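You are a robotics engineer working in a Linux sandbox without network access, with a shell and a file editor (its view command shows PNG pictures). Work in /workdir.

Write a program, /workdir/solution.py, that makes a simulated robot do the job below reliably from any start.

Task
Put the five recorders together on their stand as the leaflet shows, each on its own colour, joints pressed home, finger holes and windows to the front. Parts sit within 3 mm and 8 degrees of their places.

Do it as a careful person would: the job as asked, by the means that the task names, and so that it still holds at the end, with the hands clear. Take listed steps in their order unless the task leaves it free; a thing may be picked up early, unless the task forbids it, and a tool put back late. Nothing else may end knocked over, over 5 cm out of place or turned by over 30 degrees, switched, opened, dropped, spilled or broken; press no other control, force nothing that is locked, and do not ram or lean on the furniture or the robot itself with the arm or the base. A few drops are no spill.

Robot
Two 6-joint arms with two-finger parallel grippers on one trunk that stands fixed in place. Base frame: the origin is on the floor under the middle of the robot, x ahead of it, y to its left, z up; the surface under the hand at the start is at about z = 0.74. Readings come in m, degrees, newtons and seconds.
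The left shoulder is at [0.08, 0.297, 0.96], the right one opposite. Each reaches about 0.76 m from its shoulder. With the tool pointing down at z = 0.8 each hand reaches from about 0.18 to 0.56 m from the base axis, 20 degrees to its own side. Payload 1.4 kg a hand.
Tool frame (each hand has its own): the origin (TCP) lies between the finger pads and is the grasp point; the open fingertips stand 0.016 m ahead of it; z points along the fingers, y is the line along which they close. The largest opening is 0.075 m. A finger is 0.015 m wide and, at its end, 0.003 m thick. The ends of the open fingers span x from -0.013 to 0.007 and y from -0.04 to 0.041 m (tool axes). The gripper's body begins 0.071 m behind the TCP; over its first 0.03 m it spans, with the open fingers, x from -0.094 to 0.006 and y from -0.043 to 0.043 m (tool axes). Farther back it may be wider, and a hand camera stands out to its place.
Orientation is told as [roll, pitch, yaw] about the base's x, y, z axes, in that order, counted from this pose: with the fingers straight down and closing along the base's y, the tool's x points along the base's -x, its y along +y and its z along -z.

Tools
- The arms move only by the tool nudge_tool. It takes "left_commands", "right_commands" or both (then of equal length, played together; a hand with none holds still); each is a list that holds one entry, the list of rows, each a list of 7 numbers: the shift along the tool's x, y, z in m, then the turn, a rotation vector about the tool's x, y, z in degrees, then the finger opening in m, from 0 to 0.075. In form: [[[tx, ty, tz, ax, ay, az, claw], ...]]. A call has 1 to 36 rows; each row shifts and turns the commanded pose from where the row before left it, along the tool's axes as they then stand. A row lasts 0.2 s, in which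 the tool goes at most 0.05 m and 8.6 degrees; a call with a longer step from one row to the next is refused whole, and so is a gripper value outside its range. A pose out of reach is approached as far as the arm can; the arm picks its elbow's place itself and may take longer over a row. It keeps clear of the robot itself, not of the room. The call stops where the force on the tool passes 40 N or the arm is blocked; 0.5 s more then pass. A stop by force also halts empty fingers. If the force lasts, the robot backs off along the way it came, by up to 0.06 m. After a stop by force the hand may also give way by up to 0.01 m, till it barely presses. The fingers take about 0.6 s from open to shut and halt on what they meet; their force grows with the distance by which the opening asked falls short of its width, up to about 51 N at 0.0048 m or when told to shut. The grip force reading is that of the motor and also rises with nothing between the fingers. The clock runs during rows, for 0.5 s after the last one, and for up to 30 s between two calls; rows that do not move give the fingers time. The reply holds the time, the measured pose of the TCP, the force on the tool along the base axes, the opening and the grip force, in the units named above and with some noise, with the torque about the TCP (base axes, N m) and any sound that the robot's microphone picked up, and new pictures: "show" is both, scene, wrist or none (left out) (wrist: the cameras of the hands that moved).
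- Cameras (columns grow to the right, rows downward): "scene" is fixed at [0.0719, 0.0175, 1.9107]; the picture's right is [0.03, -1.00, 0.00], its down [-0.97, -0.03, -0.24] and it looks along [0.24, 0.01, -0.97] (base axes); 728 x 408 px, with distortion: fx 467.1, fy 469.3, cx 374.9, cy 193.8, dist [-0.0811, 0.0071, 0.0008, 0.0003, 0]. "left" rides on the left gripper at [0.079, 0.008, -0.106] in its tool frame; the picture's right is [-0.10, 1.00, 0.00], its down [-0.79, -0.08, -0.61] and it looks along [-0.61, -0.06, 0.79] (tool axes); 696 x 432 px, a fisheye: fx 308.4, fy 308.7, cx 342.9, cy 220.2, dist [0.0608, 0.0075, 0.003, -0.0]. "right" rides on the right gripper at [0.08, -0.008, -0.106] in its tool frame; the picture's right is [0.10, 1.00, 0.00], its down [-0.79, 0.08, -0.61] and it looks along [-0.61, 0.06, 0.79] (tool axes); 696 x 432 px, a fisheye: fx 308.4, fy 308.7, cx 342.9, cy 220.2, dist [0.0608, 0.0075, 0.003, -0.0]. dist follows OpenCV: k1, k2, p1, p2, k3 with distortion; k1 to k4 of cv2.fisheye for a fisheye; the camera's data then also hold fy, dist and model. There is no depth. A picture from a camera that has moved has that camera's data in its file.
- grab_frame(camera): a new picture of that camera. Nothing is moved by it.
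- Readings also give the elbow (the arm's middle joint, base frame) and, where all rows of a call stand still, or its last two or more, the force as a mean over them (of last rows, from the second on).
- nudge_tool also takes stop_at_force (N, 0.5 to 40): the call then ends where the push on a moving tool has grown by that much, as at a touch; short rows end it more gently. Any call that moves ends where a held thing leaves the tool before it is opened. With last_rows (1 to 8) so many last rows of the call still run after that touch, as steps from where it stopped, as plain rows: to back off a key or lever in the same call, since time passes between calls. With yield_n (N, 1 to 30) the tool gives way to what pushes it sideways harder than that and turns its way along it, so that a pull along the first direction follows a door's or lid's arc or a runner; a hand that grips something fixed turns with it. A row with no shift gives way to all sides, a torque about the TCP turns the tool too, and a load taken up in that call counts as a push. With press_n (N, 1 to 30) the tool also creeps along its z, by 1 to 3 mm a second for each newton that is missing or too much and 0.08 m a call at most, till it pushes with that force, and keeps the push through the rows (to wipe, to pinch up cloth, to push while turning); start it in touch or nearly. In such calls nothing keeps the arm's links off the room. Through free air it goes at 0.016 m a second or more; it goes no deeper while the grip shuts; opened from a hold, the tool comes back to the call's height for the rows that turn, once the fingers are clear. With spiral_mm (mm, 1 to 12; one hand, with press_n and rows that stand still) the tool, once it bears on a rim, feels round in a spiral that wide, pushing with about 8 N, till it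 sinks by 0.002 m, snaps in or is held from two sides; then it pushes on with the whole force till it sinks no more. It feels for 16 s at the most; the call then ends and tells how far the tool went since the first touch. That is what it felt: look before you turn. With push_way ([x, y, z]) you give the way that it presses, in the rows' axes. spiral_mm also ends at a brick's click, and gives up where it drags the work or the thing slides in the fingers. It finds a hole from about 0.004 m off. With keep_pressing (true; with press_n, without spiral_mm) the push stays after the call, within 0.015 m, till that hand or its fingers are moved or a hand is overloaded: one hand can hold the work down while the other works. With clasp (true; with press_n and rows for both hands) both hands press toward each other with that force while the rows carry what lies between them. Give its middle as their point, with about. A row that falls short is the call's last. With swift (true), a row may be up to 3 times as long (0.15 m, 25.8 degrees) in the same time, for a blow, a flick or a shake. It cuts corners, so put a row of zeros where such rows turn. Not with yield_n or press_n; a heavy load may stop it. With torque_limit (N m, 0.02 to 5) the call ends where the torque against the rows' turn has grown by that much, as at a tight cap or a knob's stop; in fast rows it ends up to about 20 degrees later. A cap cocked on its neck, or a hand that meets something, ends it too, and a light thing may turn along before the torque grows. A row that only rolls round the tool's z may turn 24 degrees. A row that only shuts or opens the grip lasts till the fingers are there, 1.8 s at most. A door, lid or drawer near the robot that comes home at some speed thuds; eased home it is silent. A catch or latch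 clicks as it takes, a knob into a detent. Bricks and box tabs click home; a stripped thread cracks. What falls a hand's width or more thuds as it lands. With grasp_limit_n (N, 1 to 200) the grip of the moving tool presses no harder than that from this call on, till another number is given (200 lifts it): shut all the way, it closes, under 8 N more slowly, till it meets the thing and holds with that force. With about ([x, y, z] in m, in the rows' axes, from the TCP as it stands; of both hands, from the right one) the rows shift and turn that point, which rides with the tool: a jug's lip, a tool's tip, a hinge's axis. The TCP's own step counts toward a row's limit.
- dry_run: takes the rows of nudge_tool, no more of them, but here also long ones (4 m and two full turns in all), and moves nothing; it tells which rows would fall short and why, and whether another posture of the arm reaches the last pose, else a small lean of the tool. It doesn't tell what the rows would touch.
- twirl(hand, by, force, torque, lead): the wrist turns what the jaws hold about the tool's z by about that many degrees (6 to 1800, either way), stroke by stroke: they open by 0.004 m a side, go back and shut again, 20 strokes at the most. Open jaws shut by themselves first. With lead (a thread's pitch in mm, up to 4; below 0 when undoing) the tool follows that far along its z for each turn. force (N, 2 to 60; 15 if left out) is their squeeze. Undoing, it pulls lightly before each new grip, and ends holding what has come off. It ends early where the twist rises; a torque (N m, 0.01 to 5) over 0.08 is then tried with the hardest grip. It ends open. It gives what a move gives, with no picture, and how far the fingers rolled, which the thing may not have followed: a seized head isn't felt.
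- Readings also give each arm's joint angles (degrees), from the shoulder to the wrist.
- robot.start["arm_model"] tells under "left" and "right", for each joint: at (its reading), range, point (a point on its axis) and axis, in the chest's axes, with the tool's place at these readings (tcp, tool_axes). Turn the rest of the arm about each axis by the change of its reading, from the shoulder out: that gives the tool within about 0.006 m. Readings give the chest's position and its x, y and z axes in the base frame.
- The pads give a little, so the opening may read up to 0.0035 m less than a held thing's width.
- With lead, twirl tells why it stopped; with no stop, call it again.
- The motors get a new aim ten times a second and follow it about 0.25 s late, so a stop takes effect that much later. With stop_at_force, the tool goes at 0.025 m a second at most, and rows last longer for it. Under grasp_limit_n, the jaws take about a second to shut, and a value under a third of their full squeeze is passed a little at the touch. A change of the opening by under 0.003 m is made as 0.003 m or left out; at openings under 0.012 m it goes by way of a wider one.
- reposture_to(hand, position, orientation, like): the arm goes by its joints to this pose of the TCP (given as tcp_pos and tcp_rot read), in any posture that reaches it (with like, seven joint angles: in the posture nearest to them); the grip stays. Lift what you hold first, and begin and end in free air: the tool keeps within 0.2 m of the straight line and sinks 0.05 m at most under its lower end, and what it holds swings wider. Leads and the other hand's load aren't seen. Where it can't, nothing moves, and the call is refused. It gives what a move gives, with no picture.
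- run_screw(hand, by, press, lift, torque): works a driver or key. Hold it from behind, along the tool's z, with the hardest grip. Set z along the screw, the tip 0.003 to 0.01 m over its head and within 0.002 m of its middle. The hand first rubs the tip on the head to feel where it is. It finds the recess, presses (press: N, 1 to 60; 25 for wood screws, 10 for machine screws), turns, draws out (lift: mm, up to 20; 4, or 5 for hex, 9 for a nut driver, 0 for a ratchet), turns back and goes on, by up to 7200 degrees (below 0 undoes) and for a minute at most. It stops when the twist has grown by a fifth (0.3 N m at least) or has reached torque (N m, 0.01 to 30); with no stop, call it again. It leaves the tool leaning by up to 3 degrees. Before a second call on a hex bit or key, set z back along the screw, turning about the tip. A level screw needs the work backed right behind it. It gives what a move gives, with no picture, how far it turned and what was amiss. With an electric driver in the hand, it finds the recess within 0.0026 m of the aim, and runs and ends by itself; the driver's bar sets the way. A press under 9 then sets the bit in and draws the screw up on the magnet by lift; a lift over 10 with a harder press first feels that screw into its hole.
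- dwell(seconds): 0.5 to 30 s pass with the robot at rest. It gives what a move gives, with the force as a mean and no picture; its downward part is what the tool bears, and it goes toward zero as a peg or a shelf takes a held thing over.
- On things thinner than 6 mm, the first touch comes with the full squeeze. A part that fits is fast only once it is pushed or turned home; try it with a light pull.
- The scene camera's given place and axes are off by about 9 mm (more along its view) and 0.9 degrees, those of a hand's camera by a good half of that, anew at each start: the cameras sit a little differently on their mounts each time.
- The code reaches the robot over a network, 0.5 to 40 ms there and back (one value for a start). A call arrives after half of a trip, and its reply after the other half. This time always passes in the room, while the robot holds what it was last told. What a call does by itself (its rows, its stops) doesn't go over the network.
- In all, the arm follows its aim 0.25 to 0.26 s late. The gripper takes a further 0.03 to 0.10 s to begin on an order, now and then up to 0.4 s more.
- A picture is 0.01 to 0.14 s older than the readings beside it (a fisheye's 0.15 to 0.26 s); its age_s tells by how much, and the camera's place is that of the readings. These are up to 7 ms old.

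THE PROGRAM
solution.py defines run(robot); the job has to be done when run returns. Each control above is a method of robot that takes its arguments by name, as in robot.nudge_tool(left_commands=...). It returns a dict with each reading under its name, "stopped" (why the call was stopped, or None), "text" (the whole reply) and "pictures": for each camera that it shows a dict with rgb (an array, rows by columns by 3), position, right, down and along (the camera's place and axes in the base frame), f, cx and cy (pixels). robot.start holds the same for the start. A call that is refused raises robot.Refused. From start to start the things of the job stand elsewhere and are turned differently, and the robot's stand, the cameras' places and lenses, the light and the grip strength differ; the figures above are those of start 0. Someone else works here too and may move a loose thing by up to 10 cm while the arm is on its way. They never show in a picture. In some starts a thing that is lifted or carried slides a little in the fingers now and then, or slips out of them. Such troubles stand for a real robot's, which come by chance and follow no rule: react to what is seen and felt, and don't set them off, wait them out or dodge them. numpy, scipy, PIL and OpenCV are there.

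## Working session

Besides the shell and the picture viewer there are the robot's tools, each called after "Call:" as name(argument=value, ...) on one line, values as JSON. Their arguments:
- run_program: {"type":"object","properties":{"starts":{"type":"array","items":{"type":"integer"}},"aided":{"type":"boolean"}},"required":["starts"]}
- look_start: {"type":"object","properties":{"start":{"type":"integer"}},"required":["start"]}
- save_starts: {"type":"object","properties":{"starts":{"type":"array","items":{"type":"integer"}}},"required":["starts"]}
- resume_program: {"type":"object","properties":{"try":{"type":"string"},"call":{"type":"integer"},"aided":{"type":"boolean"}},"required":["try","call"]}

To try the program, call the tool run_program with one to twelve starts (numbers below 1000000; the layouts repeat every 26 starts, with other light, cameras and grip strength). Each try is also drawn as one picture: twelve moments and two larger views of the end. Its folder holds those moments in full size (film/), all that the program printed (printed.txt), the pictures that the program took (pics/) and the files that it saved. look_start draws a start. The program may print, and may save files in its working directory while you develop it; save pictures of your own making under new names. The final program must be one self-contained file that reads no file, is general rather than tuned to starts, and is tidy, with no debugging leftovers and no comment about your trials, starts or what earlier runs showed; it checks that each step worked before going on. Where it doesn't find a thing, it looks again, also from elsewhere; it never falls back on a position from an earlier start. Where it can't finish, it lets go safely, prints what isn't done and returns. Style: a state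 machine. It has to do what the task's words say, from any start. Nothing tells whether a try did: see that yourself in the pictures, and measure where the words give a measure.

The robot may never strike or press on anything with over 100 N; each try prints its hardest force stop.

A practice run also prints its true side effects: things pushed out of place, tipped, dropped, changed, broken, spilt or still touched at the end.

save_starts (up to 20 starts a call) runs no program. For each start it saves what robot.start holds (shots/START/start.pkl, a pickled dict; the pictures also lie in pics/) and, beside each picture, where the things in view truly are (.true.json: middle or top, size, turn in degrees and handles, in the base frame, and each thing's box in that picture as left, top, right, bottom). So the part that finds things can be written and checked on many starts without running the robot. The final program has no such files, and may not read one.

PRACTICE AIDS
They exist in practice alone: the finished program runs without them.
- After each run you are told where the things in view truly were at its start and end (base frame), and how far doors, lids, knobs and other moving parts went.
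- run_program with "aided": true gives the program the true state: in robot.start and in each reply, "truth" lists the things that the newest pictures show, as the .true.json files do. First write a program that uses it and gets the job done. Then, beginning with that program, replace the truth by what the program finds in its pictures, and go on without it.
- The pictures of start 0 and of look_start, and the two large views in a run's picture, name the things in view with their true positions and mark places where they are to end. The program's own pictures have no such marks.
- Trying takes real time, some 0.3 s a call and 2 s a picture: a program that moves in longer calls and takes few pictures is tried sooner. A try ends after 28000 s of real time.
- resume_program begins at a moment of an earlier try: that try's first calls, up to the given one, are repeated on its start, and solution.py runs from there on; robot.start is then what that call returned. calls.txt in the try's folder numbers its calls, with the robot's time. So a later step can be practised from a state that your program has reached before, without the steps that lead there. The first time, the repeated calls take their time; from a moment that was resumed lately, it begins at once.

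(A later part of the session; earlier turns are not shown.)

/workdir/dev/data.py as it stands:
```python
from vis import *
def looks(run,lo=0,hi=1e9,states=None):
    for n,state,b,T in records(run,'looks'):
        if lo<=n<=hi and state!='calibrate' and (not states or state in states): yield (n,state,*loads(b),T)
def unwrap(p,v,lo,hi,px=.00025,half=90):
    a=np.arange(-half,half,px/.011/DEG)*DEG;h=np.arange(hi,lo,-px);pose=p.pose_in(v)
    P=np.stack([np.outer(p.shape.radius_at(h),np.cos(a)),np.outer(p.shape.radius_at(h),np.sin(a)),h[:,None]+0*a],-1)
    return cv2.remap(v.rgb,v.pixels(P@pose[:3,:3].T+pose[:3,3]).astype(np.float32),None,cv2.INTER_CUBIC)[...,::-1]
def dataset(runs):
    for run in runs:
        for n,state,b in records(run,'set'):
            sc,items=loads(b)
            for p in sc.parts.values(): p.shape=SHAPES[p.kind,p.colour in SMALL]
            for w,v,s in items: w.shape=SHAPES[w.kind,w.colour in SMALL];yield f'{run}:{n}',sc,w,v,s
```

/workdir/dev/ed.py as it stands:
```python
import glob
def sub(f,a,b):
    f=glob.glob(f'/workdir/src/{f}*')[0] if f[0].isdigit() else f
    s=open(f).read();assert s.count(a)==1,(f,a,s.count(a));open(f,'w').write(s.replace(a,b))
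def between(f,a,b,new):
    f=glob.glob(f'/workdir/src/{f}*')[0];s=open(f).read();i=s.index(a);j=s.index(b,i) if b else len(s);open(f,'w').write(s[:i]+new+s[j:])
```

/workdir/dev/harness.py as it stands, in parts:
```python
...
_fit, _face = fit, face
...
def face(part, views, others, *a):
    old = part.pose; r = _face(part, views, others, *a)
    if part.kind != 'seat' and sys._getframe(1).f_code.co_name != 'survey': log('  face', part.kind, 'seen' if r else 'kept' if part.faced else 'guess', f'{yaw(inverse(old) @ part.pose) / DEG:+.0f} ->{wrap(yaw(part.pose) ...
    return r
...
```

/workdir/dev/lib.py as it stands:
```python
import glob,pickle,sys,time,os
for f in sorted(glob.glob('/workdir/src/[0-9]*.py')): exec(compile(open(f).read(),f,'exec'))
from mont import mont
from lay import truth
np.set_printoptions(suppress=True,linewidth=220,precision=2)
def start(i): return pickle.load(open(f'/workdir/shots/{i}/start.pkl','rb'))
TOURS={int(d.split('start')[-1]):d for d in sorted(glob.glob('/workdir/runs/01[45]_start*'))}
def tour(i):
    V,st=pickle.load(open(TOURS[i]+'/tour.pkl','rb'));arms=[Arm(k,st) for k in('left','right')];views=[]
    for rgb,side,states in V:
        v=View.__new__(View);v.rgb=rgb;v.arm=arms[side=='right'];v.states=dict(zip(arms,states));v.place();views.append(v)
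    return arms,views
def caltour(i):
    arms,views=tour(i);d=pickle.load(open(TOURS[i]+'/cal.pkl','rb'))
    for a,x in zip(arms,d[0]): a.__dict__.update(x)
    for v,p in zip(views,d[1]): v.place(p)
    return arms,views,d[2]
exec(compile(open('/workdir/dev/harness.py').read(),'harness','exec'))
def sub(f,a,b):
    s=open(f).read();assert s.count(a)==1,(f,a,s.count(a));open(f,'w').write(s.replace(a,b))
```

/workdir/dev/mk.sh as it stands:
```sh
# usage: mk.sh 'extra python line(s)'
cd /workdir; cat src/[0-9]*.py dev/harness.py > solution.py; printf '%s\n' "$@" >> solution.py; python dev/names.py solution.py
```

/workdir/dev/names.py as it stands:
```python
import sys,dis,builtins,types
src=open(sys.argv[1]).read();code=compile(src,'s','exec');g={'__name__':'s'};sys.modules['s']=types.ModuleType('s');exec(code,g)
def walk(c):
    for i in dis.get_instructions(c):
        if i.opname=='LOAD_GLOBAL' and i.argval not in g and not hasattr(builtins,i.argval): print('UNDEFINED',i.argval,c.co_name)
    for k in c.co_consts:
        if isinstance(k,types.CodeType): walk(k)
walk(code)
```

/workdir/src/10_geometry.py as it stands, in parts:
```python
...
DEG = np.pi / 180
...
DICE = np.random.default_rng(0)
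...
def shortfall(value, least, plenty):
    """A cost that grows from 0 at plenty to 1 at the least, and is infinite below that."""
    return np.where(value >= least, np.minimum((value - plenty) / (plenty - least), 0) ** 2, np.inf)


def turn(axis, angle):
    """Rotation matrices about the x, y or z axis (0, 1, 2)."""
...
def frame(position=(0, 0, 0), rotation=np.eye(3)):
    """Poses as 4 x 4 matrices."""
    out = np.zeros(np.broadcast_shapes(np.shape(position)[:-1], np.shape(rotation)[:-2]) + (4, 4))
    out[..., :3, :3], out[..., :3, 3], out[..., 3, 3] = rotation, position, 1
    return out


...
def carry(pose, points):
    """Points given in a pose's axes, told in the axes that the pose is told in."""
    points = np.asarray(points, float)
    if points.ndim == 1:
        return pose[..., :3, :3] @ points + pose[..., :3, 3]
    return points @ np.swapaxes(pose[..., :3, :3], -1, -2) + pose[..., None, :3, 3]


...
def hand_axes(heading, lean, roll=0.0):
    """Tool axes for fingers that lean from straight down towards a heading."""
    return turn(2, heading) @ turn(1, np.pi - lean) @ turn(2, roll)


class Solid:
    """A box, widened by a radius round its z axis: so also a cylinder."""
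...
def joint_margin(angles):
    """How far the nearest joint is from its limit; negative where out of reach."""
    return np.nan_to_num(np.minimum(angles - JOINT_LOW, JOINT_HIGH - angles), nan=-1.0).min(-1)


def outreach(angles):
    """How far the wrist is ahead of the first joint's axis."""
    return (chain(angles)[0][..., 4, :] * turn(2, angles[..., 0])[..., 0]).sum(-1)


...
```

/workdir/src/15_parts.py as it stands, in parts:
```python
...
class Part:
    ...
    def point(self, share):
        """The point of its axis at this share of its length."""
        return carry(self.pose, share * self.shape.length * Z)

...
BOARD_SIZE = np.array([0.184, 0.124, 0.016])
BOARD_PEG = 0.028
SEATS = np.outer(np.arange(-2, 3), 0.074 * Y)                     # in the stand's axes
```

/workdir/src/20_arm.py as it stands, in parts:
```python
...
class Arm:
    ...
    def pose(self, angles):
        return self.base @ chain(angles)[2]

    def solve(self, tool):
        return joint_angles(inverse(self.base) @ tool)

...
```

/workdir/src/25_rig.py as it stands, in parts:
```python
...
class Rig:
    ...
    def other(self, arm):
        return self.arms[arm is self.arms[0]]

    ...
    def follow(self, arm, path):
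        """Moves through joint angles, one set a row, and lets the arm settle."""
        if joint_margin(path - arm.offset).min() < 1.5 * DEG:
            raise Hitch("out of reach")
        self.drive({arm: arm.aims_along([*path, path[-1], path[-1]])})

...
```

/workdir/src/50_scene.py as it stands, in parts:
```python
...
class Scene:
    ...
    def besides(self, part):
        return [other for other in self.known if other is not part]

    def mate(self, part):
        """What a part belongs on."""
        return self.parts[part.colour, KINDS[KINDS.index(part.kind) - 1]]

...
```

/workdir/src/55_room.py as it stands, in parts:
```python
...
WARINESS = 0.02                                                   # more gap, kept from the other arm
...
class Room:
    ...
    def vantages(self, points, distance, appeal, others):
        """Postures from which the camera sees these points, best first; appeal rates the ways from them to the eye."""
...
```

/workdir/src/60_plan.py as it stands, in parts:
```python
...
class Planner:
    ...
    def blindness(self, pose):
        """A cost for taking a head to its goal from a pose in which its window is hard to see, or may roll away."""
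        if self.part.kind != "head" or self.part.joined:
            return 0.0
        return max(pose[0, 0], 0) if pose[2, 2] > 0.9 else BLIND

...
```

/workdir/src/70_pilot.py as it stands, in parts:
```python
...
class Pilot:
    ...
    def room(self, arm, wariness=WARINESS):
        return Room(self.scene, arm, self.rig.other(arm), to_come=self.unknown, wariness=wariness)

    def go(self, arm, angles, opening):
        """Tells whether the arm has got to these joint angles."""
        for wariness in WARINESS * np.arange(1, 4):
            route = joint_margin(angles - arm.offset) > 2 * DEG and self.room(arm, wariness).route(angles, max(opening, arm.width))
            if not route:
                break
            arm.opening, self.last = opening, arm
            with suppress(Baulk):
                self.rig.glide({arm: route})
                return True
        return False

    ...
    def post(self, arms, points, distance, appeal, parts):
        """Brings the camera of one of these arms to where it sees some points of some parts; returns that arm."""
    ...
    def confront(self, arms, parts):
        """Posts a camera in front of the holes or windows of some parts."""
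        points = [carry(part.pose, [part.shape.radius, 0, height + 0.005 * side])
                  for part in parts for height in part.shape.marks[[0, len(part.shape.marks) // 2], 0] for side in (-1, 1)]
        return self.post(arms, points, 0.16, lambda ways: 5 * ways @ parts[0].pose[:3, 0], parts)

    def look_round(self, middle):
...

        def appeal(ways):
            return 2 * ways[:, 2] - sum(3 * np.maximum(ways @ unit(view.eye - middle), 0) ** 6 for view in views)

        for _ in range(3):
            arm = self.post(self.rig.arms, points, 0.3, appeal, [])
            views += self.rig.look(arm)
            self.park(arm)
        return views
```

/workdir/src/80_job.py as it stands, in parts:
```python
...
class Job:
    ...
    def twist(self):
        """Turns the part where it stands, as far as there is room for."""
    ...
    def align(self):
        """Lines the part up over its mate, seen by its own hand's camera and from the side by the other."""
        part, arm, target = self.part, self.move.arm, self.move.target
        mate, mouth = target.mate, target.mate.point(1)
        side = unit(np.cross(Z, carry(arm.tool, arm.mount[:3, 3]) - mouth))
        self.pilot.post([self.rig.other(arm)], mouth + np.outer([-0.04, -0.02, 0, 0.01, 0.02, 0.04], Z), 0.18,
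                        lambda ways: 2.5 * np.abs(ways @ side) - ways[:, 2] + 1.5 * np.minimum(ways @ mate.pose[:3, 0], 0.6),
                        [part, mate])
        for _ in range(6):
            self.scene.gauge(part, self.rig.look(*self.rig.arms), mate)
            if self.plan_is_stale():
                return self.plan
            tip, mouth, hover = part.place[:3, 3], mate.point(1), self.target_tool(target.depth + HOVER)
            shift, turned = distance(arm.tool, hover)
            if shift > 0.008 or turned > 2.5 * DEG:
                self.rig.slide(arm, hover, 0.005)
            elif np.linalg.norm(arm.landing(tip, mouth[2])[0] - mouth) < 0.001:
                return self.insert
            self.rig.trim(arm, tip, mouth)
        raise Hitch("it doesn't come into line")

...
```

```bash
cd /workdir; awk 'length>120 {print FILENAME": "FNR": "length}' src/*.py; sleep 420; cat /tmp/a33.txt; cat dev/harness.py
```

```text
src/20_arm.py: 95: 130
src/20_arm.py: 99: 122
src/20_arm.py: 105: 121
src/25_rig.py: 32: 121
src/25_rig.py: 50: 121
src/40_fitting.py: 142: 123
src/40_fitting.py: 163: 126
src/40_fitting.py: 167: 121
src/45_search.py: 20: 121
src/50_scene.py: 162: 121
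src/50_scene.py: 209: 122
src/50_scene.py: 232: 127
src/55_room.py: 80: 121
src/60_plan.py: 42: 124
src/60_plan.py: 208: 121
src/70_pilot.py: 22: 131
src/70_pilot.py: 45: 134
src/70_pilot.py: 54: 123
src/80_job.py: 204: 124
src/80_job.py: 240: 125
033_start16 77 398blbFAIL
033_start21 66
033_start23 61
033_start24 66
033_start3 66
033_start4 68
033_start6 77
033_start8 68


# ================= development harness =================
import pickle, io, os, time, hashlib, weakref, traceback, sys
np.set_printoptions(suppress=True, linewidth=250, precision=1)
RESUME = None; STOP = lambda job, state: False; PREP = lambda job, state: state
_ids = {}
import zlib
_SH = {}
def shape_of(k):
    if k not in _SH: _SH[k] = Shape(*k)
    return _SH[k]
class _P(pickle.Pickler):
    def persistent_id(s, o):
        if isinstance(o, type) and globals().get(o.__name__) is o and o.__module__ == __name__: return ('c', o.__name__)
        if isinstance(o, Spy): return ('r', 0)
        if isinstance(o, Shape): return ('s', min(((k, m) for k in KINDS for m in (False, True)), key=lambda k: abs(shape_of(k).length - o.length) + abs(shape_of(k).radius - o.radius)))
        if isinstance(o, np.ndarray) and o.size > 200000 and o.ndim == 3:
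            if id(o) not in _ids or _ids[id(o)][0]() is not o:
                h = os.path.basename(STORE) + '/' + hashlib.md5(o.tobytes()).hexdigest()[:12]; _ids[id(o)] = (weakref.ref(o), h); os.makedirs(STORE, exist_ok=True)
                cv2.imwrite(f'/workdir/store/{h}.jpg', o[..., ::-1], [cv2.IMWRITE_JPEG_QUALITY, 98, cv2.IMWRITE_JPEG_SAMPLING_FACTOR, cv2.IMWRITE_JPEG_SAMPLING_FACTOR_444])
            return ('j', _ids[id(o)][1])
STORE = '/workdir/store/' + time.strftime('%d%H')
View.__getstate__ = lambda s: {k: v for k, v in s.__dict__.items() if k != 'free'}
Scene.__getstate__ = lambda s: dict(s.__dict__, table_spots=s.table_spots.round(4).astype(np.float32))
def _lazy(s, k):
    if k != 'free': raise AttributeError(k)
    tools = s.tools; s.place(s.pose); s.tools = tools; return s.free
View.__getattr__ = _lazy
class _U(pickle.Unpickler):
    def persistent_load(s, p):
        return globals()[p[1]] if p[0] == 'c' else None if p[0] in 'ra' else shape_of(p[1]) if p[0] == 's' else cv2.imread(f'/workdir/store/{p[1]}.jpg')[..., ::-1].copy()
def dumps(o):
    b = io.BytesIO(); _P(b).dump(o); return zlib.compress(b.getvalue(), 1)
def loads(b): return _U(io.BytesIO(zlib.decompress(b) if b[0] == 0x78 else b)).load()
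def records(run, name='states'):
    f = open(f'/workdir/runs/{run}/{name}.pkl', 'rb')
    while True:
        try: yield pickle.load(f)
        except Exception: return
def load_state(run, call):
    n, name, b = [r for r in records(run) if r[0] == call or call == r[1] or call is None][0 if call is not None else -1]
    return n, name, loads(b)
def log(*a):
    if SPY: print(SPY[0].n, *a, file=SPY[0].file, flush=True)
    elif LOUD: print(*a)
SPY = []; LOUD = []
class Spy:
    def __init__(s, robot):
        s.robot, s.n, s.start, s.Refused, s.truth = robot, 0, robot.start, robot.Refused, {}
        s.file = open('log.txt', 'w'); SPY.append(s); s.wait = 0
    def __getattr__(s, name):
        def call(**kw):
            t = time.time()
            try: rep = getattr(s.robot, name)(**kw)
            except s.robot.Refused as e: log('REFUSED', name, str(e)[:200]); raise
            s.n += 1; s.wait += time.time() - t; s.rep = rep
            for t in rep.pop('truth', None) or []: s.truth[t['name'].replace(' recorder', '')] = dict(t, n=s.n)
            odd = [(k[:90], v) for k, v in rep.items() if v is not None and not k.startswith(('left_', 'right_', 'chest', 'text', 'pict', 'clock', 'stops so')) and 'allow' not in k]
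            if odd: log('  reply', odd)
            pickle.dump((s.n, name, {k: v for k, v in rep.items() if k not in ('pictures', 'text')}, s.truth, [k for k in kw if 'comm' in k]), open('calls.pkl', 'ab'))
            return rep
        return call
def told(part):
    t = SPY[0].truth.get(str(part))
    return '' if not t or t['n'] < SPY[0].n else f"[{part.kind} {np.multiply(t['centre'], 1e3).round().astype(int)} y{(t['yaw'] + 90 + 180) % 360 - 180:.0f} t{t['tilt']:.0f}]"
_step, _look = Job.step, Rig.look
def look(s, *arms):
    views = _look(s, *arms)
    pickle.dump((SPY[0].n, SPY[0].state, dumps((SPY[0].job, views)), SPY[0].truth), open('looks.pkl', 'ab')); return views
def step(job, state):
    spy = SPY[0]; spy.state = state.__name__
    pickle.dump((spy.n, state.__name__, dumps(job)), open('states.pkl', 'ab'))
    part = getattr(job, 'part', None)
    log(state.__name__.upper(), part, *([told(part), told(job.scene.mate(part))] if part else []))
    if STOP(job, state.__name__) or os.path.exists('/workdir/STOP'): return None
    return _step(job, state)
def run(robot):
    cv2.setNumThreads(1); Job.step, Rig.look = step, look
    spy = Spy(robot); t = time.time()
    if RESUME and robot.start["clock"] > 1:
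        spy.n, name, job = load_state(*RESUME); job.rig.robot = spy; state = getattr(job, name)
    else: job = Job(spy); state = PREP(job, job.calibrate)
    spy.job = job
    import builtins; globals()['print'] = lambda *a, **k: builtins.print(*a, **k) if k else log('PRINT', *a)
    try: job.run(state)
    except Exception: log(traceback.format_exc()); builtins.print(traceback.format_exc()[-150:])
    builtins.print('calls', spy.n, 'real', int(time.time() - t), 'wait', int(spy.wait), 'cpu', int(time.process_time()), 'MB', __import__('resource').getrusage(0).ru_maxrss >> 10)
def mm(v): return (np.asarray(v) * 1e3).round(1)
def tell(m):
    p = m.part; g = m.grasp; lean = np.degrees(np.arctan2(-g[2, 0], -g[2, 2])); sk = np.degrees(np.arcsin(g[2, 1])); ro = np.degrees(np.arcsin((p.pose @ g)[2, 1]))
    return m.arm.side[0].upper() + f'{lean:.0f}/{g[2,3]/p.shape.length:.2f}' + (f'(sk{sk:.0f},ro{ro:.0f},sh{np.hypot(*g[:2,3])*1e3:.0f})' if abs(sk) > 5 or abs(ro) > 8 else '') + ('!' if m.last else 's' if m.target.mate else 't' if m.target.pose[2, 2] > .9 else 'l') + f' c{m.cost:.1f}'
def hook(owner, name, after):
    f = getattr(owner, name) if owner else globals()[name]
    def g(*a, **k):
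        t = time.process_time(); r = f(*a, **k); after(r, time.process_time() - t, *a); return r
    setattr(owner, name, g) if owner else globals().update({name: g})
hook(Planner, 'plan', lambda r, t, *a: log('  plan', r and tell(r), f'{t:.1f}s'))
hook(Room, 'route', lambda r, t, *a: (not r or t > 1) and log('  route', r and len(r), f'{t:.1f}s'))
hook(Rig, 'jaws', lambda r, t, s, arm, w: w or log('  width', mm(arm.width)))
hook(Rig, 'trim', lambda r, t, s, arm, tip, goal: log('  trim', mm(arm.landing(tip, goal[2])[0] - goal)[:2], 'h', mm(carry(arm.tool, tip)[2] - goal[2])))
hook(Rig, 'push', lambda r, t, s, arm, tool, F, *a: log('  push', F, 'drift', mm((arm.tool - tool)[:3, 3]), told(SPY[0].job.part), told(SPY[0].job.move.target.mate)))
_fit, _face = fit, face
def fit(slacks, views, others=(), reach=0.004):
    who = sys._getframe(1).f_code.co_name; who = sys._getframe(2).f_code.co_name if who == 'glimpse' else who; old = [p.pose for p in slacks]; r = _fit(slacks, views, others, reach)
    if who == 'sight' or who == 'gauge' and (reach < .005 or r[0] > sys._getframe(1).f_locals['enough']) or who == 'gone' and r[0] < .35:
        log('  ' + who, *[f'{p if who == "gone" else p.kind} {s:.2f} d{mm(p.point(0) - o[:3, 3])} r{distance(p.pose, o)[1] / DEG:.1f}' for p, s, o in zip(slacks, r, old)])
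    return r
def face(part, views, others, *a):
    old = part.pose; r = _face(part, views, others, *a)
    if part.kind != 'seat' and sys._getframe(1).f_code.co_name != 'survey': log('  face', part.kind, 'seen' if r else 'kept' if part.faced else 'guess', f'{yaw(inverse(old) @ part.pose) / DEG:+.0f} ->{wrap(yaw(part.pose) - np.pi) / DEG:.1f}', SPY and told(part))
    return r
def by_colour(*colours):
    def prep(job, state):
        job.agenda = [([job.scene.parts[c, k]], job.plan) for c in colours for k in KINDS[1:]]; return state
    return prep
def let_fall(plan):
    """plan: {(part name, state name)}: the harness opens the fingers there once, to practise the recovery."""
    for name in {s for _, s in plan}:
        def wrapped(job, f=getattr(Job, name), name=name):
            if (str(job.part), name) in plan and job.part.holder:
                plan.remove((str(job.part), name)); log('PRINT let fall', job.part, name)
                job.rig.jaws(job.move.arm, .05); job.rig.jaws(job.move.arm, 0.); raise Hitch('the held thing left the tool')
            return f(job)
        wrapped.__name__ = name; setattr(Job, name, wrapped)
```

```bash
cd /workdir; awk 'length>120 {print FILENAME": "FNR": "$0}' src/*.py; cat src/35_calibration.py src/45_search.py; cat dev/sm.py
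```

```text
src/20_arm.py: 95:         return self.solve(frame((x, y * self.sign, z), hand_axes(*DEG * np.array([heading * self.sign, lean, roll * self.sign]))))
src/20_arm.py: 99:         return (shortfall(joint_margin(angles - self.offset), 4 * DEG, 20 * DEG) + shortfall(outreach(angles), 0.06, 0.15)
src/20_arm.py: 105:         return np.swapaxes(np.cross(axes @ self.base[:3, :3].T, point[..., None, :] - carry(self.base, origins)), -1, -2)
src/25_rig.py: 32:             baulk = next((f"{key}: {reply[key]}" for key in reply if "out of reach" in key or "would meet" in key), None)
src/25_rig.py: 50:         arm.command = frame(position - arm.shoulder, Rotation.from_euler("xyz", angles, degrees=True).as_matrix() @ down)
src/40_fitting.py: 142:         if part.kind == "head":                                   # a window is told by its nearer rim, which shows sharply
src/40_fitting.py: 163:                          key=lambda marks: sum(found * expected / (noise + 0.1) for found, expected, noise, _ in marks).max())
src/40_fitting.py: 167:     evidence = ((np.clip(found, 0, 1.3 * expected) - expected / 2) * expected / (noise ** 2 + expected ** 2 / 50)).sum(0)
src/45_search.py: 20:     maps["cream"] = cv2.morphologyEx(maps["cream"], cv2.MORPH_CLOSE, disc) * np.minimum(1.5 * cv2.dilate(edges, disc), 1)
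src/50_scene.py: 162:                  if not (each.kind == "head" and each.holder) and face(each, views, self.besides(each), not part.joined)}
src/50_scene.py: 209:         low, high = np.percentile(points[near] @ axes, [3, 97], axis=0) + [[-0.001, -0.025, -0.057], [0.12, 0.022, 0.017]]
src/50_scene.py: 232:                 self.fixtures[f"peg of the {body}"] = Solid(frame(body.point(0) + BOARD_PEG / 2 * Z), BOARD_PEG / 2 * Z, 0.005)
src/55_room.py: 80:             vias = DICE.permutation([*self.arm.solve(frame(lifts) @ self.arm.pose(node) @ twist(backs)), *node + swings])
src/60_plan.py: 42:     tools = frame(np.outer(share * part.shape.length, Z), turn(0, skew) @ hand_axes(0.0, lean)) @ frame(np.outer(-short, Z))
src/60_plan.py: 208:             options = [(stop, cost + stop.cost + 1 + (cost + np.minimum(onward, last + self.blindness(stop.pose))).min())
src/70_pilot.py: 22:             route = joint_margin(angles - arm.offset) > 2 * DEG and self.room(arm, wariness).route(angles, max(opening, arm.width))
src/70_pilot.py: 45:         found = [each for arm in arms for each in self.room(arm, 1.5 * WARINESS).vantages(np.array(points), distance, appeal, others)]
src/70_pilot.py: 54:                   for part in parts for height in part.shape.marks[[0, len(part.shape.marks) // 2], 0] for side in (-1, 1)]
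src/80_job.py: 204:             self.rig.follow(arm, arm.solve(np.array([*frame(0.003 * Z) @ tools[:end + 1], frame(-0.001 * Z) @ tools[end]])))
src/80_job.py: 240:                         lambda ways: 2.5 * np.abs(ways @ side) - ways[:, 2] + 1.5 * np.minimum(ways @ mate.pose[:3, 0], 0.6),


# --------------------------------------------------------------- calibration

def match_features(views):
    """Spots seen in three views or more, as arrays of view number, spot number and pixel."""
    sift = cv2.SIFT_create(1200, contrastThreshold=0.012)
    pixels, looks = [], []
    for view in views:
        grey = cv2.cvtColor(view.rgb, cv2.COLOR_RGB2GRAY)
        mask = cv2.erode((view.free > 5).astype(np.uint8), np.ones((15, 15)))
        spots, look = sift.detectAndCompute(grey, mask)
        look = look if spots else np.zeros((0, 128))
        pixels.append(np.reshape([spot.pt for spot in spots], (-1, 2)) - 0.25)
        looks.append(np.sqrt(look / look.sum(1, keepdims=True)))
    first = np.cumsum([0] + [len(each) for each in pixels])
    apart = np.array([[np.linalg.norm(a.eye - b.eye) + 0.25 * np.linalg.norm(a.pose[:3, 2] - b.pose[:3, 2])
                       for b in views] for a in views])
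    links = [np.zeros((0, 2), int)]
    for i, j in sorted({(min(i, j), max(i, j)) for i, row in enumerate(apart) for j in np.argsort(row)[1:13]}):
        if min(len(looks[i]), len(looks[j])) < 20:
            continue
        unlike = 1 - looks[i] @ looks[j].T
        best, two = unlike.argmin(1), np.partition(unlike, 1, axis=1)
        here = np.flatnonzero((two[:, 0] < 0.55 * two[:, 1]) & (unlike.argmin(0)[best] == np.arange(len(best))))
        if len(here) < 18:
            continue
        a, b = sight_lines(pixels[i][here], views[i].lens), sight_lines(pixels[j][best[here]], views[j].lens)
        agree = cv2.findEssentialMat(a[:, :2] / a[:, 2:], b[:, :2] / b[:, 2:], np.eye(3), cv2.RANSAC, 0.999, 0.004)[1]
        if agree is not None and agree.sum() >= 16:
            links.append(np.column_stack([first[i] + here, first[j] + best[here]])[agree.ravel() > 0])
    links = np.vstack(links)
    graph = sparse.coo_matrix((np.ones(len(links)), links.T), shape=(first[-1], first[-1]))
    spot = connected_components(graph, directed=False)[1]
    seen_in = np.repeat(np.arange(len(views)), np.diff(first))
    counts = sparse.coo_matrix((np.ones(len(spot)), (spot, seen_in))).toarray()
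    keep = ((counts.sum(1) >= 3) & (counts.max(1) == 1))[spot]
    return seen_in[keep], np.unique(spot[keep], return_inverse=True)[1], np.vstack(pixels)[keep]


def blocks(values, columns, count):
    """A sparse matrix with one block in each row of blocks."""
    return sparse.bsr_matrix((values, columns, np.arange(len(columns) + 1)),
                             shape=(values.shape[1] * len(columns), values.shape[2] * count)).tocsr()


def sums(values, index):
    out = np.zeros((index.max() + 1,) + values.shape[1:])
    np.add.at(out, index, values)
    return out


def bundle_adjust(cameras, spread, seen_in, spot, pixels):
    """The values, of zero mean and a known spread, for which cameras(values) best explain the matched spots."""
    values = np.zeros(len(spread))
    poses, lenses = cameras(values)
    lines = (poses[seen_in, :3, :3] @ sight_lines(pixels, lenses[seen_in])[..., None])
    across = 1.001 * np.eye(3) - lines * lines.transpose(0, 2, 1)
    points = np.linalg.solve(sums(across, spot), sums(across @ (poses[seen_in, :3, 3:] + 0.7 * lines), spot))[..., 0]
    for step in range(22):
        poses, lenses = cameras(values)
        if step % 4 == 0:
            moved = [cameras(values + nudge) for nudge in 1e-6 * np.eye(len(values))]
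            by_value = np.array([np.hstack([untwist(inverse(poses) @ pose), lens - lenses]).ravel()
                                 for pose, lens in moved]).T / 1e-6
        back, lens = inverse(poses)[seen_in], lenses[seen_in]
        local = (back[:, :3, :3] @ points[spot, :, None])[..., 0] + back[:, :3, 3]
        shown = fisheye(local, lens)
        miss = np.linalg.norm(shown - pixels, axis=1)
        weight = 2.5 / np.hypot(1, miss / max(0.6, 30 * 0.6 ** step))[:, None, None]
        by_local = weight * np.stack([fisheye(local + n, lens) - shown for n in 1e-6 * np.eye(3)], -1) / 1e-6
        by_lens = weight * np.stack([fisheye(local, lens + n) - shown for n in np.eye(7)], -1)
        by_point = by_local @ back[:, :3, :3]
        by_camera = blocks(np.concatenate([-by_local, np.cross(by_local, local[:, None]), by_lens], 2),
                           seen_in, len(poses))
        away = points - poses[:, :3, 3].mean(0)
        away /= (away ** 2).sum(1, keepdims=True)
        damping = 1e-6 * np.eye(3) + max(0.003, 30 * 0.4 ** step) * away[:, :, None] * away[:, None]
        slack = blocks(np.linalg.inv(sums(by_point.transpose(0, 2, 1) @ by_point, spot) + damping),
                       np.arange(len(points)), len(points))
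        by_point, gaps = blocks(by_point, spot, len(points)), ((shown - pixels) * weight[:, 0]).ravel()
        tie, pull = by_camera.T @ by_point, by_point.T @ gaps
        normal = by_value.T @ (by_camera.T @ by_camera - tie @ slack @ tie.T).toarray() @ by_value
        change = -np.linalg.solve(normal + np.diag(spread ** -2.0),
                                  by_value.T @ (by_camera.T @ gaps - tie @ (slack @ pull)) + values / spread ** 2)
        points = points - (slack @ (pull + tie.T @ (by_value @ change))).reshape(-1, 3)
        values = values + change
    return values, points[sums(miss, spot) < 0.8 * np.bincount(spot)], np.median(miss)


def calibrate(arms, views):
    """Finds how arms and cameras truly stand from what they saw; returns points in the room."""
    side = np.array([arms.index(view.arm) for view in views])
    readings, torques = (np.array([view.states[view.arm][k] for view in views]) for k in (0, 1))
    given = [(arm.base, arm.offset, arm.mount, arm.flex, arm.backlash, arm.lens) for arm in arms]
    arm_spread = np.r_[[0.003] * 3, [0.01] * 3, MISREADING, [0.006] * 3, [0.01] * 3, 0.3 * FLEX, 0.4 * BACKLASH,
                       [4.0] * 4, 0.01, 0.002, 0.001]

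    def cameras(values):
        poses, slips = np.zeros((len(views), 4, 4)), values[2 * len(arm_spread):].reshape(-1, 6)
        for k, (arm, (base, offset, mount, flex, backlash, lens)) in enumerate(zip(arms, given)):
            own = np.split(values[k * len(arm_spread):][:len(arm_spread)], [6, 12, 18, 24, 30])
            arm.base, arm.offset, arm.mount = base @ twist(own[0]), offset + own[1], mount @ twist(own[2])
            arm.flex, arm.backlash, arm.lens = flex + own[3], backlash + own[4], lens + own[5]
            poses[side == k] = arm.pose((readings + arm.link_shift(torques) + slips)[side == k]) @ arm.mount
        return poses, np.array([arm.lens for arm in arms])[side]

    matches = match_features(views)
    if len(matches[0]) < 300:
        raise Hitch("the pictures have too little in common")
    values, points, miss = bundle_adjust(cameras, np.r_[arm_spread, arm_spread, [0.08 * DEG] * readings.size], *matches)
    for view, pose in zip(views, cameras(values * (miss < 1))[0]):
        view.place(pose)
    if not miss < 1:
        raise Hitch("the pictures don't agree")
    return points


# -------------------------------------------------------------------- search

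CELL, LAYER = 0.005, 0.018
LAYERS = TABLE + 0.012 + LAYER * np.arange(8)
TABLE_CORNERS = np.array([[0.13, -0.69], [0.88, 0.69]])


def colour_maps(view):
    """For each pixel, how much it looks like a part of each colour."""
    colours = cv2.GaussianBlur(view.rgb * view.arm.gains, (0, 0), 1.0)
    maps = {colour: likeness(colours, np.float32(TINTS[colour])) for colour in COLOURS}
    # The table is cream too, so cream counts only beside a crisp edge between cream and cream.
    light = np.log(colours.mean(-1) + 25)
    edges = np.hypot(cv2.Sobel(light, -1, 1, 0), cv2.Sobel(light, -1, 0, 1)) / 8
    edges = np.clip((edges - cv2.blur(edges, (11, 11)) - 0.003) / 0.008, 0, 1)
    edges = cv2.blur(edges * cv2.erode(maps["cream"], np.ones((7, 7))), (3, 3))
    disc = cv2.getStructuringElement(cv2.MORPH_ELLIPSE, (21, 21))
    maps["cream"] = cv2.morphologyEx(maps["cream"], cv2.MORPH_CLOSE, disc) * np.minimum(1.5 * cv2.dilate(edges, disc), 1)
    return np.dstack(list(maps.values()))


class Votes:
    """How strongly some views speak for each colour, on a grid in the space over the table."""

    def __init__(self, views, corners=TABLE_CORNERS):
        axes = [np.arange(low, high, CELL) for low, high in np.transpose(corners)]
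        self.grid = np.stack(np.meshgrid(*axes, LAYERS, indexing="ij"), -1).astype(np.float32)
        self.votes = np.zeros(self.grid.shape[:3] + (len(COLOURS),), np.float32)
        total = np.full(self.grid.shape[:3] + (1,), 1.5, np.float32)
        for view in views:
            pixels = view.pixels(self.grid)
            seen = view.sees(self.grid, pixels)
            weight = 1 / (0.05 + ((self.grid[seen] - view.eye) ** 2).sum(-1, keepdims=True))
            self.votes[seen] += weight * sample(colour_maps(view), pixels[seen])
            total[seen] += weight
        self.votes /= total
        self.open = np.ones(self.grid.shape[:3], bool)

    def at(self, colour, points, anywhere=True):
        cells = np.rint((points - self.grid[0, 0, 0]) / [CELL, CELL, LAYER]).astype(int)
        cells = np.moveaxis(np.clip(cells, 0, np.array(self.grid.shape[:3]) - 1), -1, 0)
        return self.votes[(*cells, COLOURS.index(colour))] * (anywhere | self.open[tuple(cells)])

    def strike(self, solid, margin):
        """Rules out the room that something known fills."""
        near = solid.near(self.grid, margin)
        self.open[near] &= solid.distance(self.grid[near]) > margin

    def guesses(self, part, count):
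        """The likeliest poses of a part, standing and lying."""
        length, own = part.shape.length, self.votes[..., COLOURS.index(part.colour)]
        contrast = (cv2.blur(own, (3, 3)) - cv2.blur(own, (17, 17))) * self.open
        along = np.linspace(-0.38, 0.38, 7)[:, None] * length * Z
        about = turn(2, np.arange(12) * np.pi / 6)[..., 0] * ([[0.03], [0.05]] * 6)
        core = np.vstack([along + 0.007 * side for side in (X, Y, -X, -Y)])
        beside = np.vstack([along + 0.032 * X, along - 0.032 * X, np.outer([-1, 1] * 3, Z) * (length / 2 + 0.008)])
        lying = turn(2, np.arange(18) * np.pi / 18) @ turn(0, np.pi / 2)
        for layer, height, axes, around in [(2, TABLE + length / 2 + 0.004, np.eye(3)[None], about),
                                            (0, TABLE + part.shape.radius, lying, beside),
                                            (2, TABLE + part.shape.radius + 0.022, lying, beside)]:
            cells = np.argsort(-contrast[..., layer], axis=None)[:1200]
            middles = self.grid[..., 0, :].reshape(-1, 3)[cells] * [1, 1, 0] + height * Z
            poses = frame(middles[:, None], axes).reshape(-1, 4, 4)
            inside = np.sqrt(self.at(part.colour, carry(poses, core), False)).mean(1) ** 2
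            scores = inside - 0.8 * self.at(part.colour, carry(poses, around)).mean(1)
            for rank in range(count):
                best = scores.argmax()
                yield scores[best] / (1 + rank), poses[best] @ frame(-length / 2 * Z)
                scores[np.linalg.norm(poses[:, :3, 3] - poses[best, :3, 3], axis=1) < 0.022] = -1

    def stand(self):
        """The likeliest pose of the stand: x points to its front."""
        middles = self.grid[..., 0, :].reshape(-1, 1, 3)
        found = []
        for axes in turn(2, np.pi + np.arange(-12, 13, 3) * DEG):
            scores = sum(self.at(colour, middles + (seat + 0.013 * np.array([X, Y, -X, -Y])) @ axes.T).sum(1)
                         for colour, seat in zip(COLOURS, SEATS))
            found.append((scores.max(), frame([*middles[scores.argmax(), 0, :2], TABLE + STAND_SIZE[2]], axes)))
        return max(found, key=lambda each: each[0])[1]
# summary of runs: sm.py RUNNO [starts]  -> calls per part, hitches, final truth errors
import re,sys,glob,pickle,numpy as np
Zs={'foot':(.797,.789),'body':(.896,.866),'head':(1.019,.961)}
for d in sorted(glob.glob(f'/workdir/runs/{sys.argv[1]}_start*'),key=lambda d:int(d.split('start')[1])):
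    if sys.argv[2:] and d.split('start')[1] not in sys.argv[2:]: continue
    seq=[];notes=[];last=None
    for l in open(d+'/log.txt'):
        m=re.match(r'(\d+) ([A-Z_]+) (\w+) (foot|body|head)',l)
        if m and m[2] in('APPROACH','LOCATE'):
            k=m[3][:2]+m[4][0]
            if k!=last: seq.append(f'{k}{m[1]}');last=k
            if m[2]=='LOCATE': notes.append(f'{m[1]} LOCATE {k}')
        if 'PRINT' in l or 'REFUSED' in l or 'Error' in l or re.search("heard', '(?!snap')",l): notes.append(re.sub(r'PRINT |  reply ','',l.strip())[:105])
    print('==',d.split('/')[-1],l.split()[:2],' '.join(seq));print(*['   '+n for n in notes[:22]],sep='\n')
    f=open(d+'/calls.pkl','rb');T={}
    while True:
        try: T=pickle.load(f)[3]
        except Exception: break
    if T: print('   end',' | '.join(c[:2]+' '+','.join((lambda t:'?' if not t else f"{(t['yaw']+270)%360-180:.0f}" if abs(t['centre'][2]-Zs[k][c in('red','green')])<.0025 else 'X')(T.get(f'{c} {k}')) for k in Zs) for c in('red','cream','brown','blue','green')))
```

```bash
cd /workdir/dev; python - <<'E'
from ed import *
sub('20','''        return self.solve(frame((x, y * self.sign, z), hand_axes(*DEG * np.array([heading * self.sign, lean, roll * self.sign]))))
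''','''        axes = hand_axes(self.sign * heading * DEG, lean * DEG, self.sign * roll * DEG)
        return self.solve(frame((x, self.sign * y, z), axes))
''')
sub('20','''        return (shortfall(joint_margin(angles - self.offset), 4 * DEG, 20 * DEG) + shortfall(outreach(angles), 0.06, 0.15)
''','''        return (shortfall(joint_margin(angles - self.offset), 4 * DEG, 20 * DEG)
                + shortfall(outreach(angles), 0.06, 0.15)
''')
sub('20','''        return np.swapaxes(np.cross(axes @ self.base[:3, :3].T, point[..., None, :] - carry(self.base, origins)), -1, -2)
''','''        levers = point[..., None, :] - carry(self.base, origins)
        return np.swapaxes(np.cross(axes @ self.base[:3, :3].T, levers), -1, -2)
''')
sub('25','''            baulk = next((f"{key}: {reply[key]}" for key in reply if "out of reach" in key or "would meet" in key), None)
''','''            baulk = "; ".join(f"{key}: {reply[key]}" for key in reply if "out of reach" in key or "would meet" in key)
''')
sub('25','''        arm.command = frame(position - arm.shoulder, Rotation.from_euler("xyz", angles, degrees=True).as_matrix() @ down)
        arm.adrift = True
''','''        axes = Rotation.from_euler("xyz", angles, degrees=True).as_matrix() @ down
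        arm.command, arm.adrift = frame(position - arm.shoulder, axes), True
''')
sub('40','''        if part.kind == "head":                                   # a window is told by its nearer rim, which shows sharply
''','''        if part.kind == "head":                                   # a window is told by its sharp nearer rim
''')
sub('40','''                         key=lambda marks: sum(found * expected / (noise + 0.1) for found, expected, noise, _ in marks).max())
''','''                         key=lambda each: sum(dark * due / (noise + 0.1) for dark, due, noise, _ in each).max())
''')
sub('40','''    evidence = ((np.clip(found, 0, 1.3 * expected) - expected / 2) * expected / (noise ** 2 + expected ** 2 / 50)).sum(0)
''','''    scatter = noise ** 2 + expected ** 2 / 50
    evidence = ((np.clip(found, 0, 1.3 * expected) - expected / 2) * expected / scatter).sum(0)
''')
sub('45','''    maps["cream"] = cv2.morphologyEx(maps["cream"], cv2.MORPH_CLOSE, disc) * np.minimum(1.5 * cv2.dilate(edges, disc), 1)
''','''    beside_edge = np.minimum(1.5 * cv2.dilate(edges, disc), 1)
    maps["cream"] = cv2.morphologyEx(maps["cream"], cv2.MORPH_CLOSE, disc) * beside_edge
''')
sub('50','''                 if not (each.kind == "head" and each.holder) and face(each, views, self.besides(each), not part.joined)}
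''','''                 if not (each.kind == "head" and each.holder)
                 and face(each, views, self.besides(each), faintly=not part.joined)}
''')
sub('50','''        low, high = np.percentile(points[near] @ axes, [3, 97], axis=0) + [[-0.001, -0.025, -0.057], [0.12, 0.022, 0.017]]
''','''        low, high = np.percentile(points[near] @ axes, [3, 97], axis=0) + LEAFLET_MARGINS
''')
sub('15','''BOARD_PEG = 0.028
''','''BOARD_PEG = 0.028
LEAFLET_MARGINS = [[-0.001, -0.025, -0.057], [0.12, 0.022, 0.017]]        # round its print, with its holder
''')
sub('50','''                self.fixtures[f"peg of the {body}"] = Solid(frame(body.point(0) + BOARD_PEG / 2 * Z), BOARD_PEG / 2 * Z, 0.005)
''','''                half = BOARD_PEG / 2 * Z
                self.fixtures[f"peg of the {body}"] = Solid(frame(body.point(0) + half), half, 0.005)
''')
sub('55','''            vias = DICE.permutation([*self.arm.solve(frame(lifts) @ self.arm.pose(node) @ twist(backs)), *node + swings])
''','''            lifted = self.arm.solve(frame(lifts) @ self.arm.pose(node) @ twist(backs))
            vias = DICE.permutation([*lifted, *node + swings])
''')
sub('60','''    tools = frame(np.outer(share * part.shape.length, Z), turn(0, skew) @ hand_axes(0.0, lean)) @ frame(np.outer(-short, Z))
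''','''    axes = turn(0, skew) @ hand_axes(0.0, lean)
    tools = frame(np.outer(share * part.shape.length, Z), axes) @ frame(np.outer(-short, Z))
''')
sub('60','''            options = [(stop, cost + stop.cost + 1 + (cost + np.minimum(onward, last + self.blindness(stop.pose))).min())
                       for stop, cost in stops]
''','''            rests = [(cost + np.minimum(onward, last + self.blindness(stop.pose))).min() for stop, cost in stops]
            options = [(stop, cost + stop.cost + 1 + rest) for (stop, cost), rest in zip(stops, rests)]
''')
sub('70','''        for wariness in WARINESS * np.arange(1, 4):
            route = joint_margin(angles - arm.offset) > 2 * DEG and self.room(arm, wariness).route(angles, max(opening, arm.width))
''','''        within_reach = joint_margin(angles - arm.offset) > 2 * DEG
        for wariness in WARINESS * np.arange(1, 4):
            route = within_reach and self.room(arm, wariness).route(angles, max(opening, arm.width))
''')
sub('70','''        found = [each for arm in arms for each in self.room(arm, 1.5 * WARINESS).vantages(np.array(points), distance, appeal, others)]
''','''        found = [each for arm in arms
                 for each in self.room(arm, 1.5 * WARINESS).vantages(np.array(points), distance, appeal, others)]
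''')
sub('70','''        points = [carry(part.pose, [part.shape.radius, 0, height + 0.005 * side])
                  for part in parts for height in part.shape.marks[[0, len(part.shape.marks) // 2], 0] for side in (-1, 1)]
''','''        points = [carry(part.pose, [part.shape.radius, 0, height + 0.005 * side]) for part in parts
                  for height in part.shape.marks[[0, len(part.shape.marks) // 2], 0] for side in (-1, 1)]
''')
sub('80','''            self.rig.follow(arm, arm.solve(np.array([*frame(0.003 * Z) @ tools[:end + 1], frame(-0.001 * Z) @ tools[end]])))
''','''            way = [*frame(0.003 * Z) @ tools[:end + 1], frame(-0.001 * Z) @ tools[end]]
            self.rig.follow(arm, arm.solve(np.array(way)))
''')
sub('80','''        self.pilot.post([self.rig.other(arm)], mouth + np.outer([-0.04, -0.02, 0, 0.01, 0.02, 0.04], Z), 0.18,
                        lambda ways: 2.5 * np.abs(ways @ side) - ways[:, 2] + 1.5 * np.minimum(ways @ mate.pose[:3, 0], 0.6),
                        [part, mate])
''','''
        def appeal(ways):
            return 2.5 * np.abs(ways @ side) - ways[:, 2] + 1.5 * np.minimum(ways @ mate.pose[:3, 0], 0.6)

        points = mouth + np.outer([-0.04, -0.02, 0, 0.01, 0.02, 0.04], Z)
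        self.pilot.post([self.rig.other(arm)], points, 0.18, appeal, [part, mate])
''')
sub('/workdir/dev/harness.py','''def face(part, views, others, *a):
    old = part.pose; r = _face(part, views, others, *a)''','''def face(part, views, others, *a, **k):
    old = part.pose; r = _face(part, views, others, *a, **k)''')
E
awk 'length>120 {print FILENAME": "FNR}' ../src/*.py; cat smoke0.py; (timeout 560 python mock.py 2 3 > /tmp/mock.txt 2>&1 &); time timeout 560 python smoke0.py | tail -20; cat /tmp/mock.txt
```

```text
from data import *
class Fake: pass
arms,views,P=caltour(0);f=Fake();f.start=start(0);job=Job(f);job.rig.robot=None;job.rig.arms=arms;job.views=views;job.points=P
for v in views: v.black=np.zeros(3)
for a in arms: balance_colours(a,views)
b=dumps(job);job=loads(b);t=time.time();job.survey();print(len(b),len(dumps(job)),time.time()-t,[str(p) for p in job.missing],[(str(p),p.faced,p.sure,p.pose[2,:2].round(2)) for p in job.scene.of_kind('head')])
p=job.part=job.scene.parts['blue','head'];v=job.scene.nearest(p,views,2);job.take_stock(v);print(job.missing)
p.holder=v[0].arm;p.place=inverse(v[0].tools[p.holder])@p.place;job.scene.gauge(p,v[:1]);print('ok')
27459 32802 30.292754411697388 [] [('red head', False, False, array([-1. , -0.2])), ('cream head', True, False, array([-0.,  1.])), ('brown head', True, False, array([0., 1.])), ('blue head', True, False, array([0.1, 1. ])), ('green head', True, False, array([-0.,  1.]))]
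[]
ok
2 moves 22 calls 303 t26 crh:L90/0.55lL55/0.40tL40/0.55! grh:L100/0.37lL55/0.58tR45/0.38!
real	0m31.566s
user	0m30.345s
sys	0m0.612s
```

```bash
cd /workdir; sleep 20; cat /tmp/mock.txt; sh dev/mk.sh "STOP=lambda job,s: SPY[0].n>1300"; rm -f STOP
```

```text
2 moves 22 calls 303 t26 crh:L90/0.55lL55/0.40tL40/0.55! grh:L100/0.37lL55/0.58tR45/0.38!
3 moves 22 calls 300 t26 reh:R90/0.27lR60/0.55tL30/0.38! brh:L-90/0.55lL65/0.56tL45/0.55!
```

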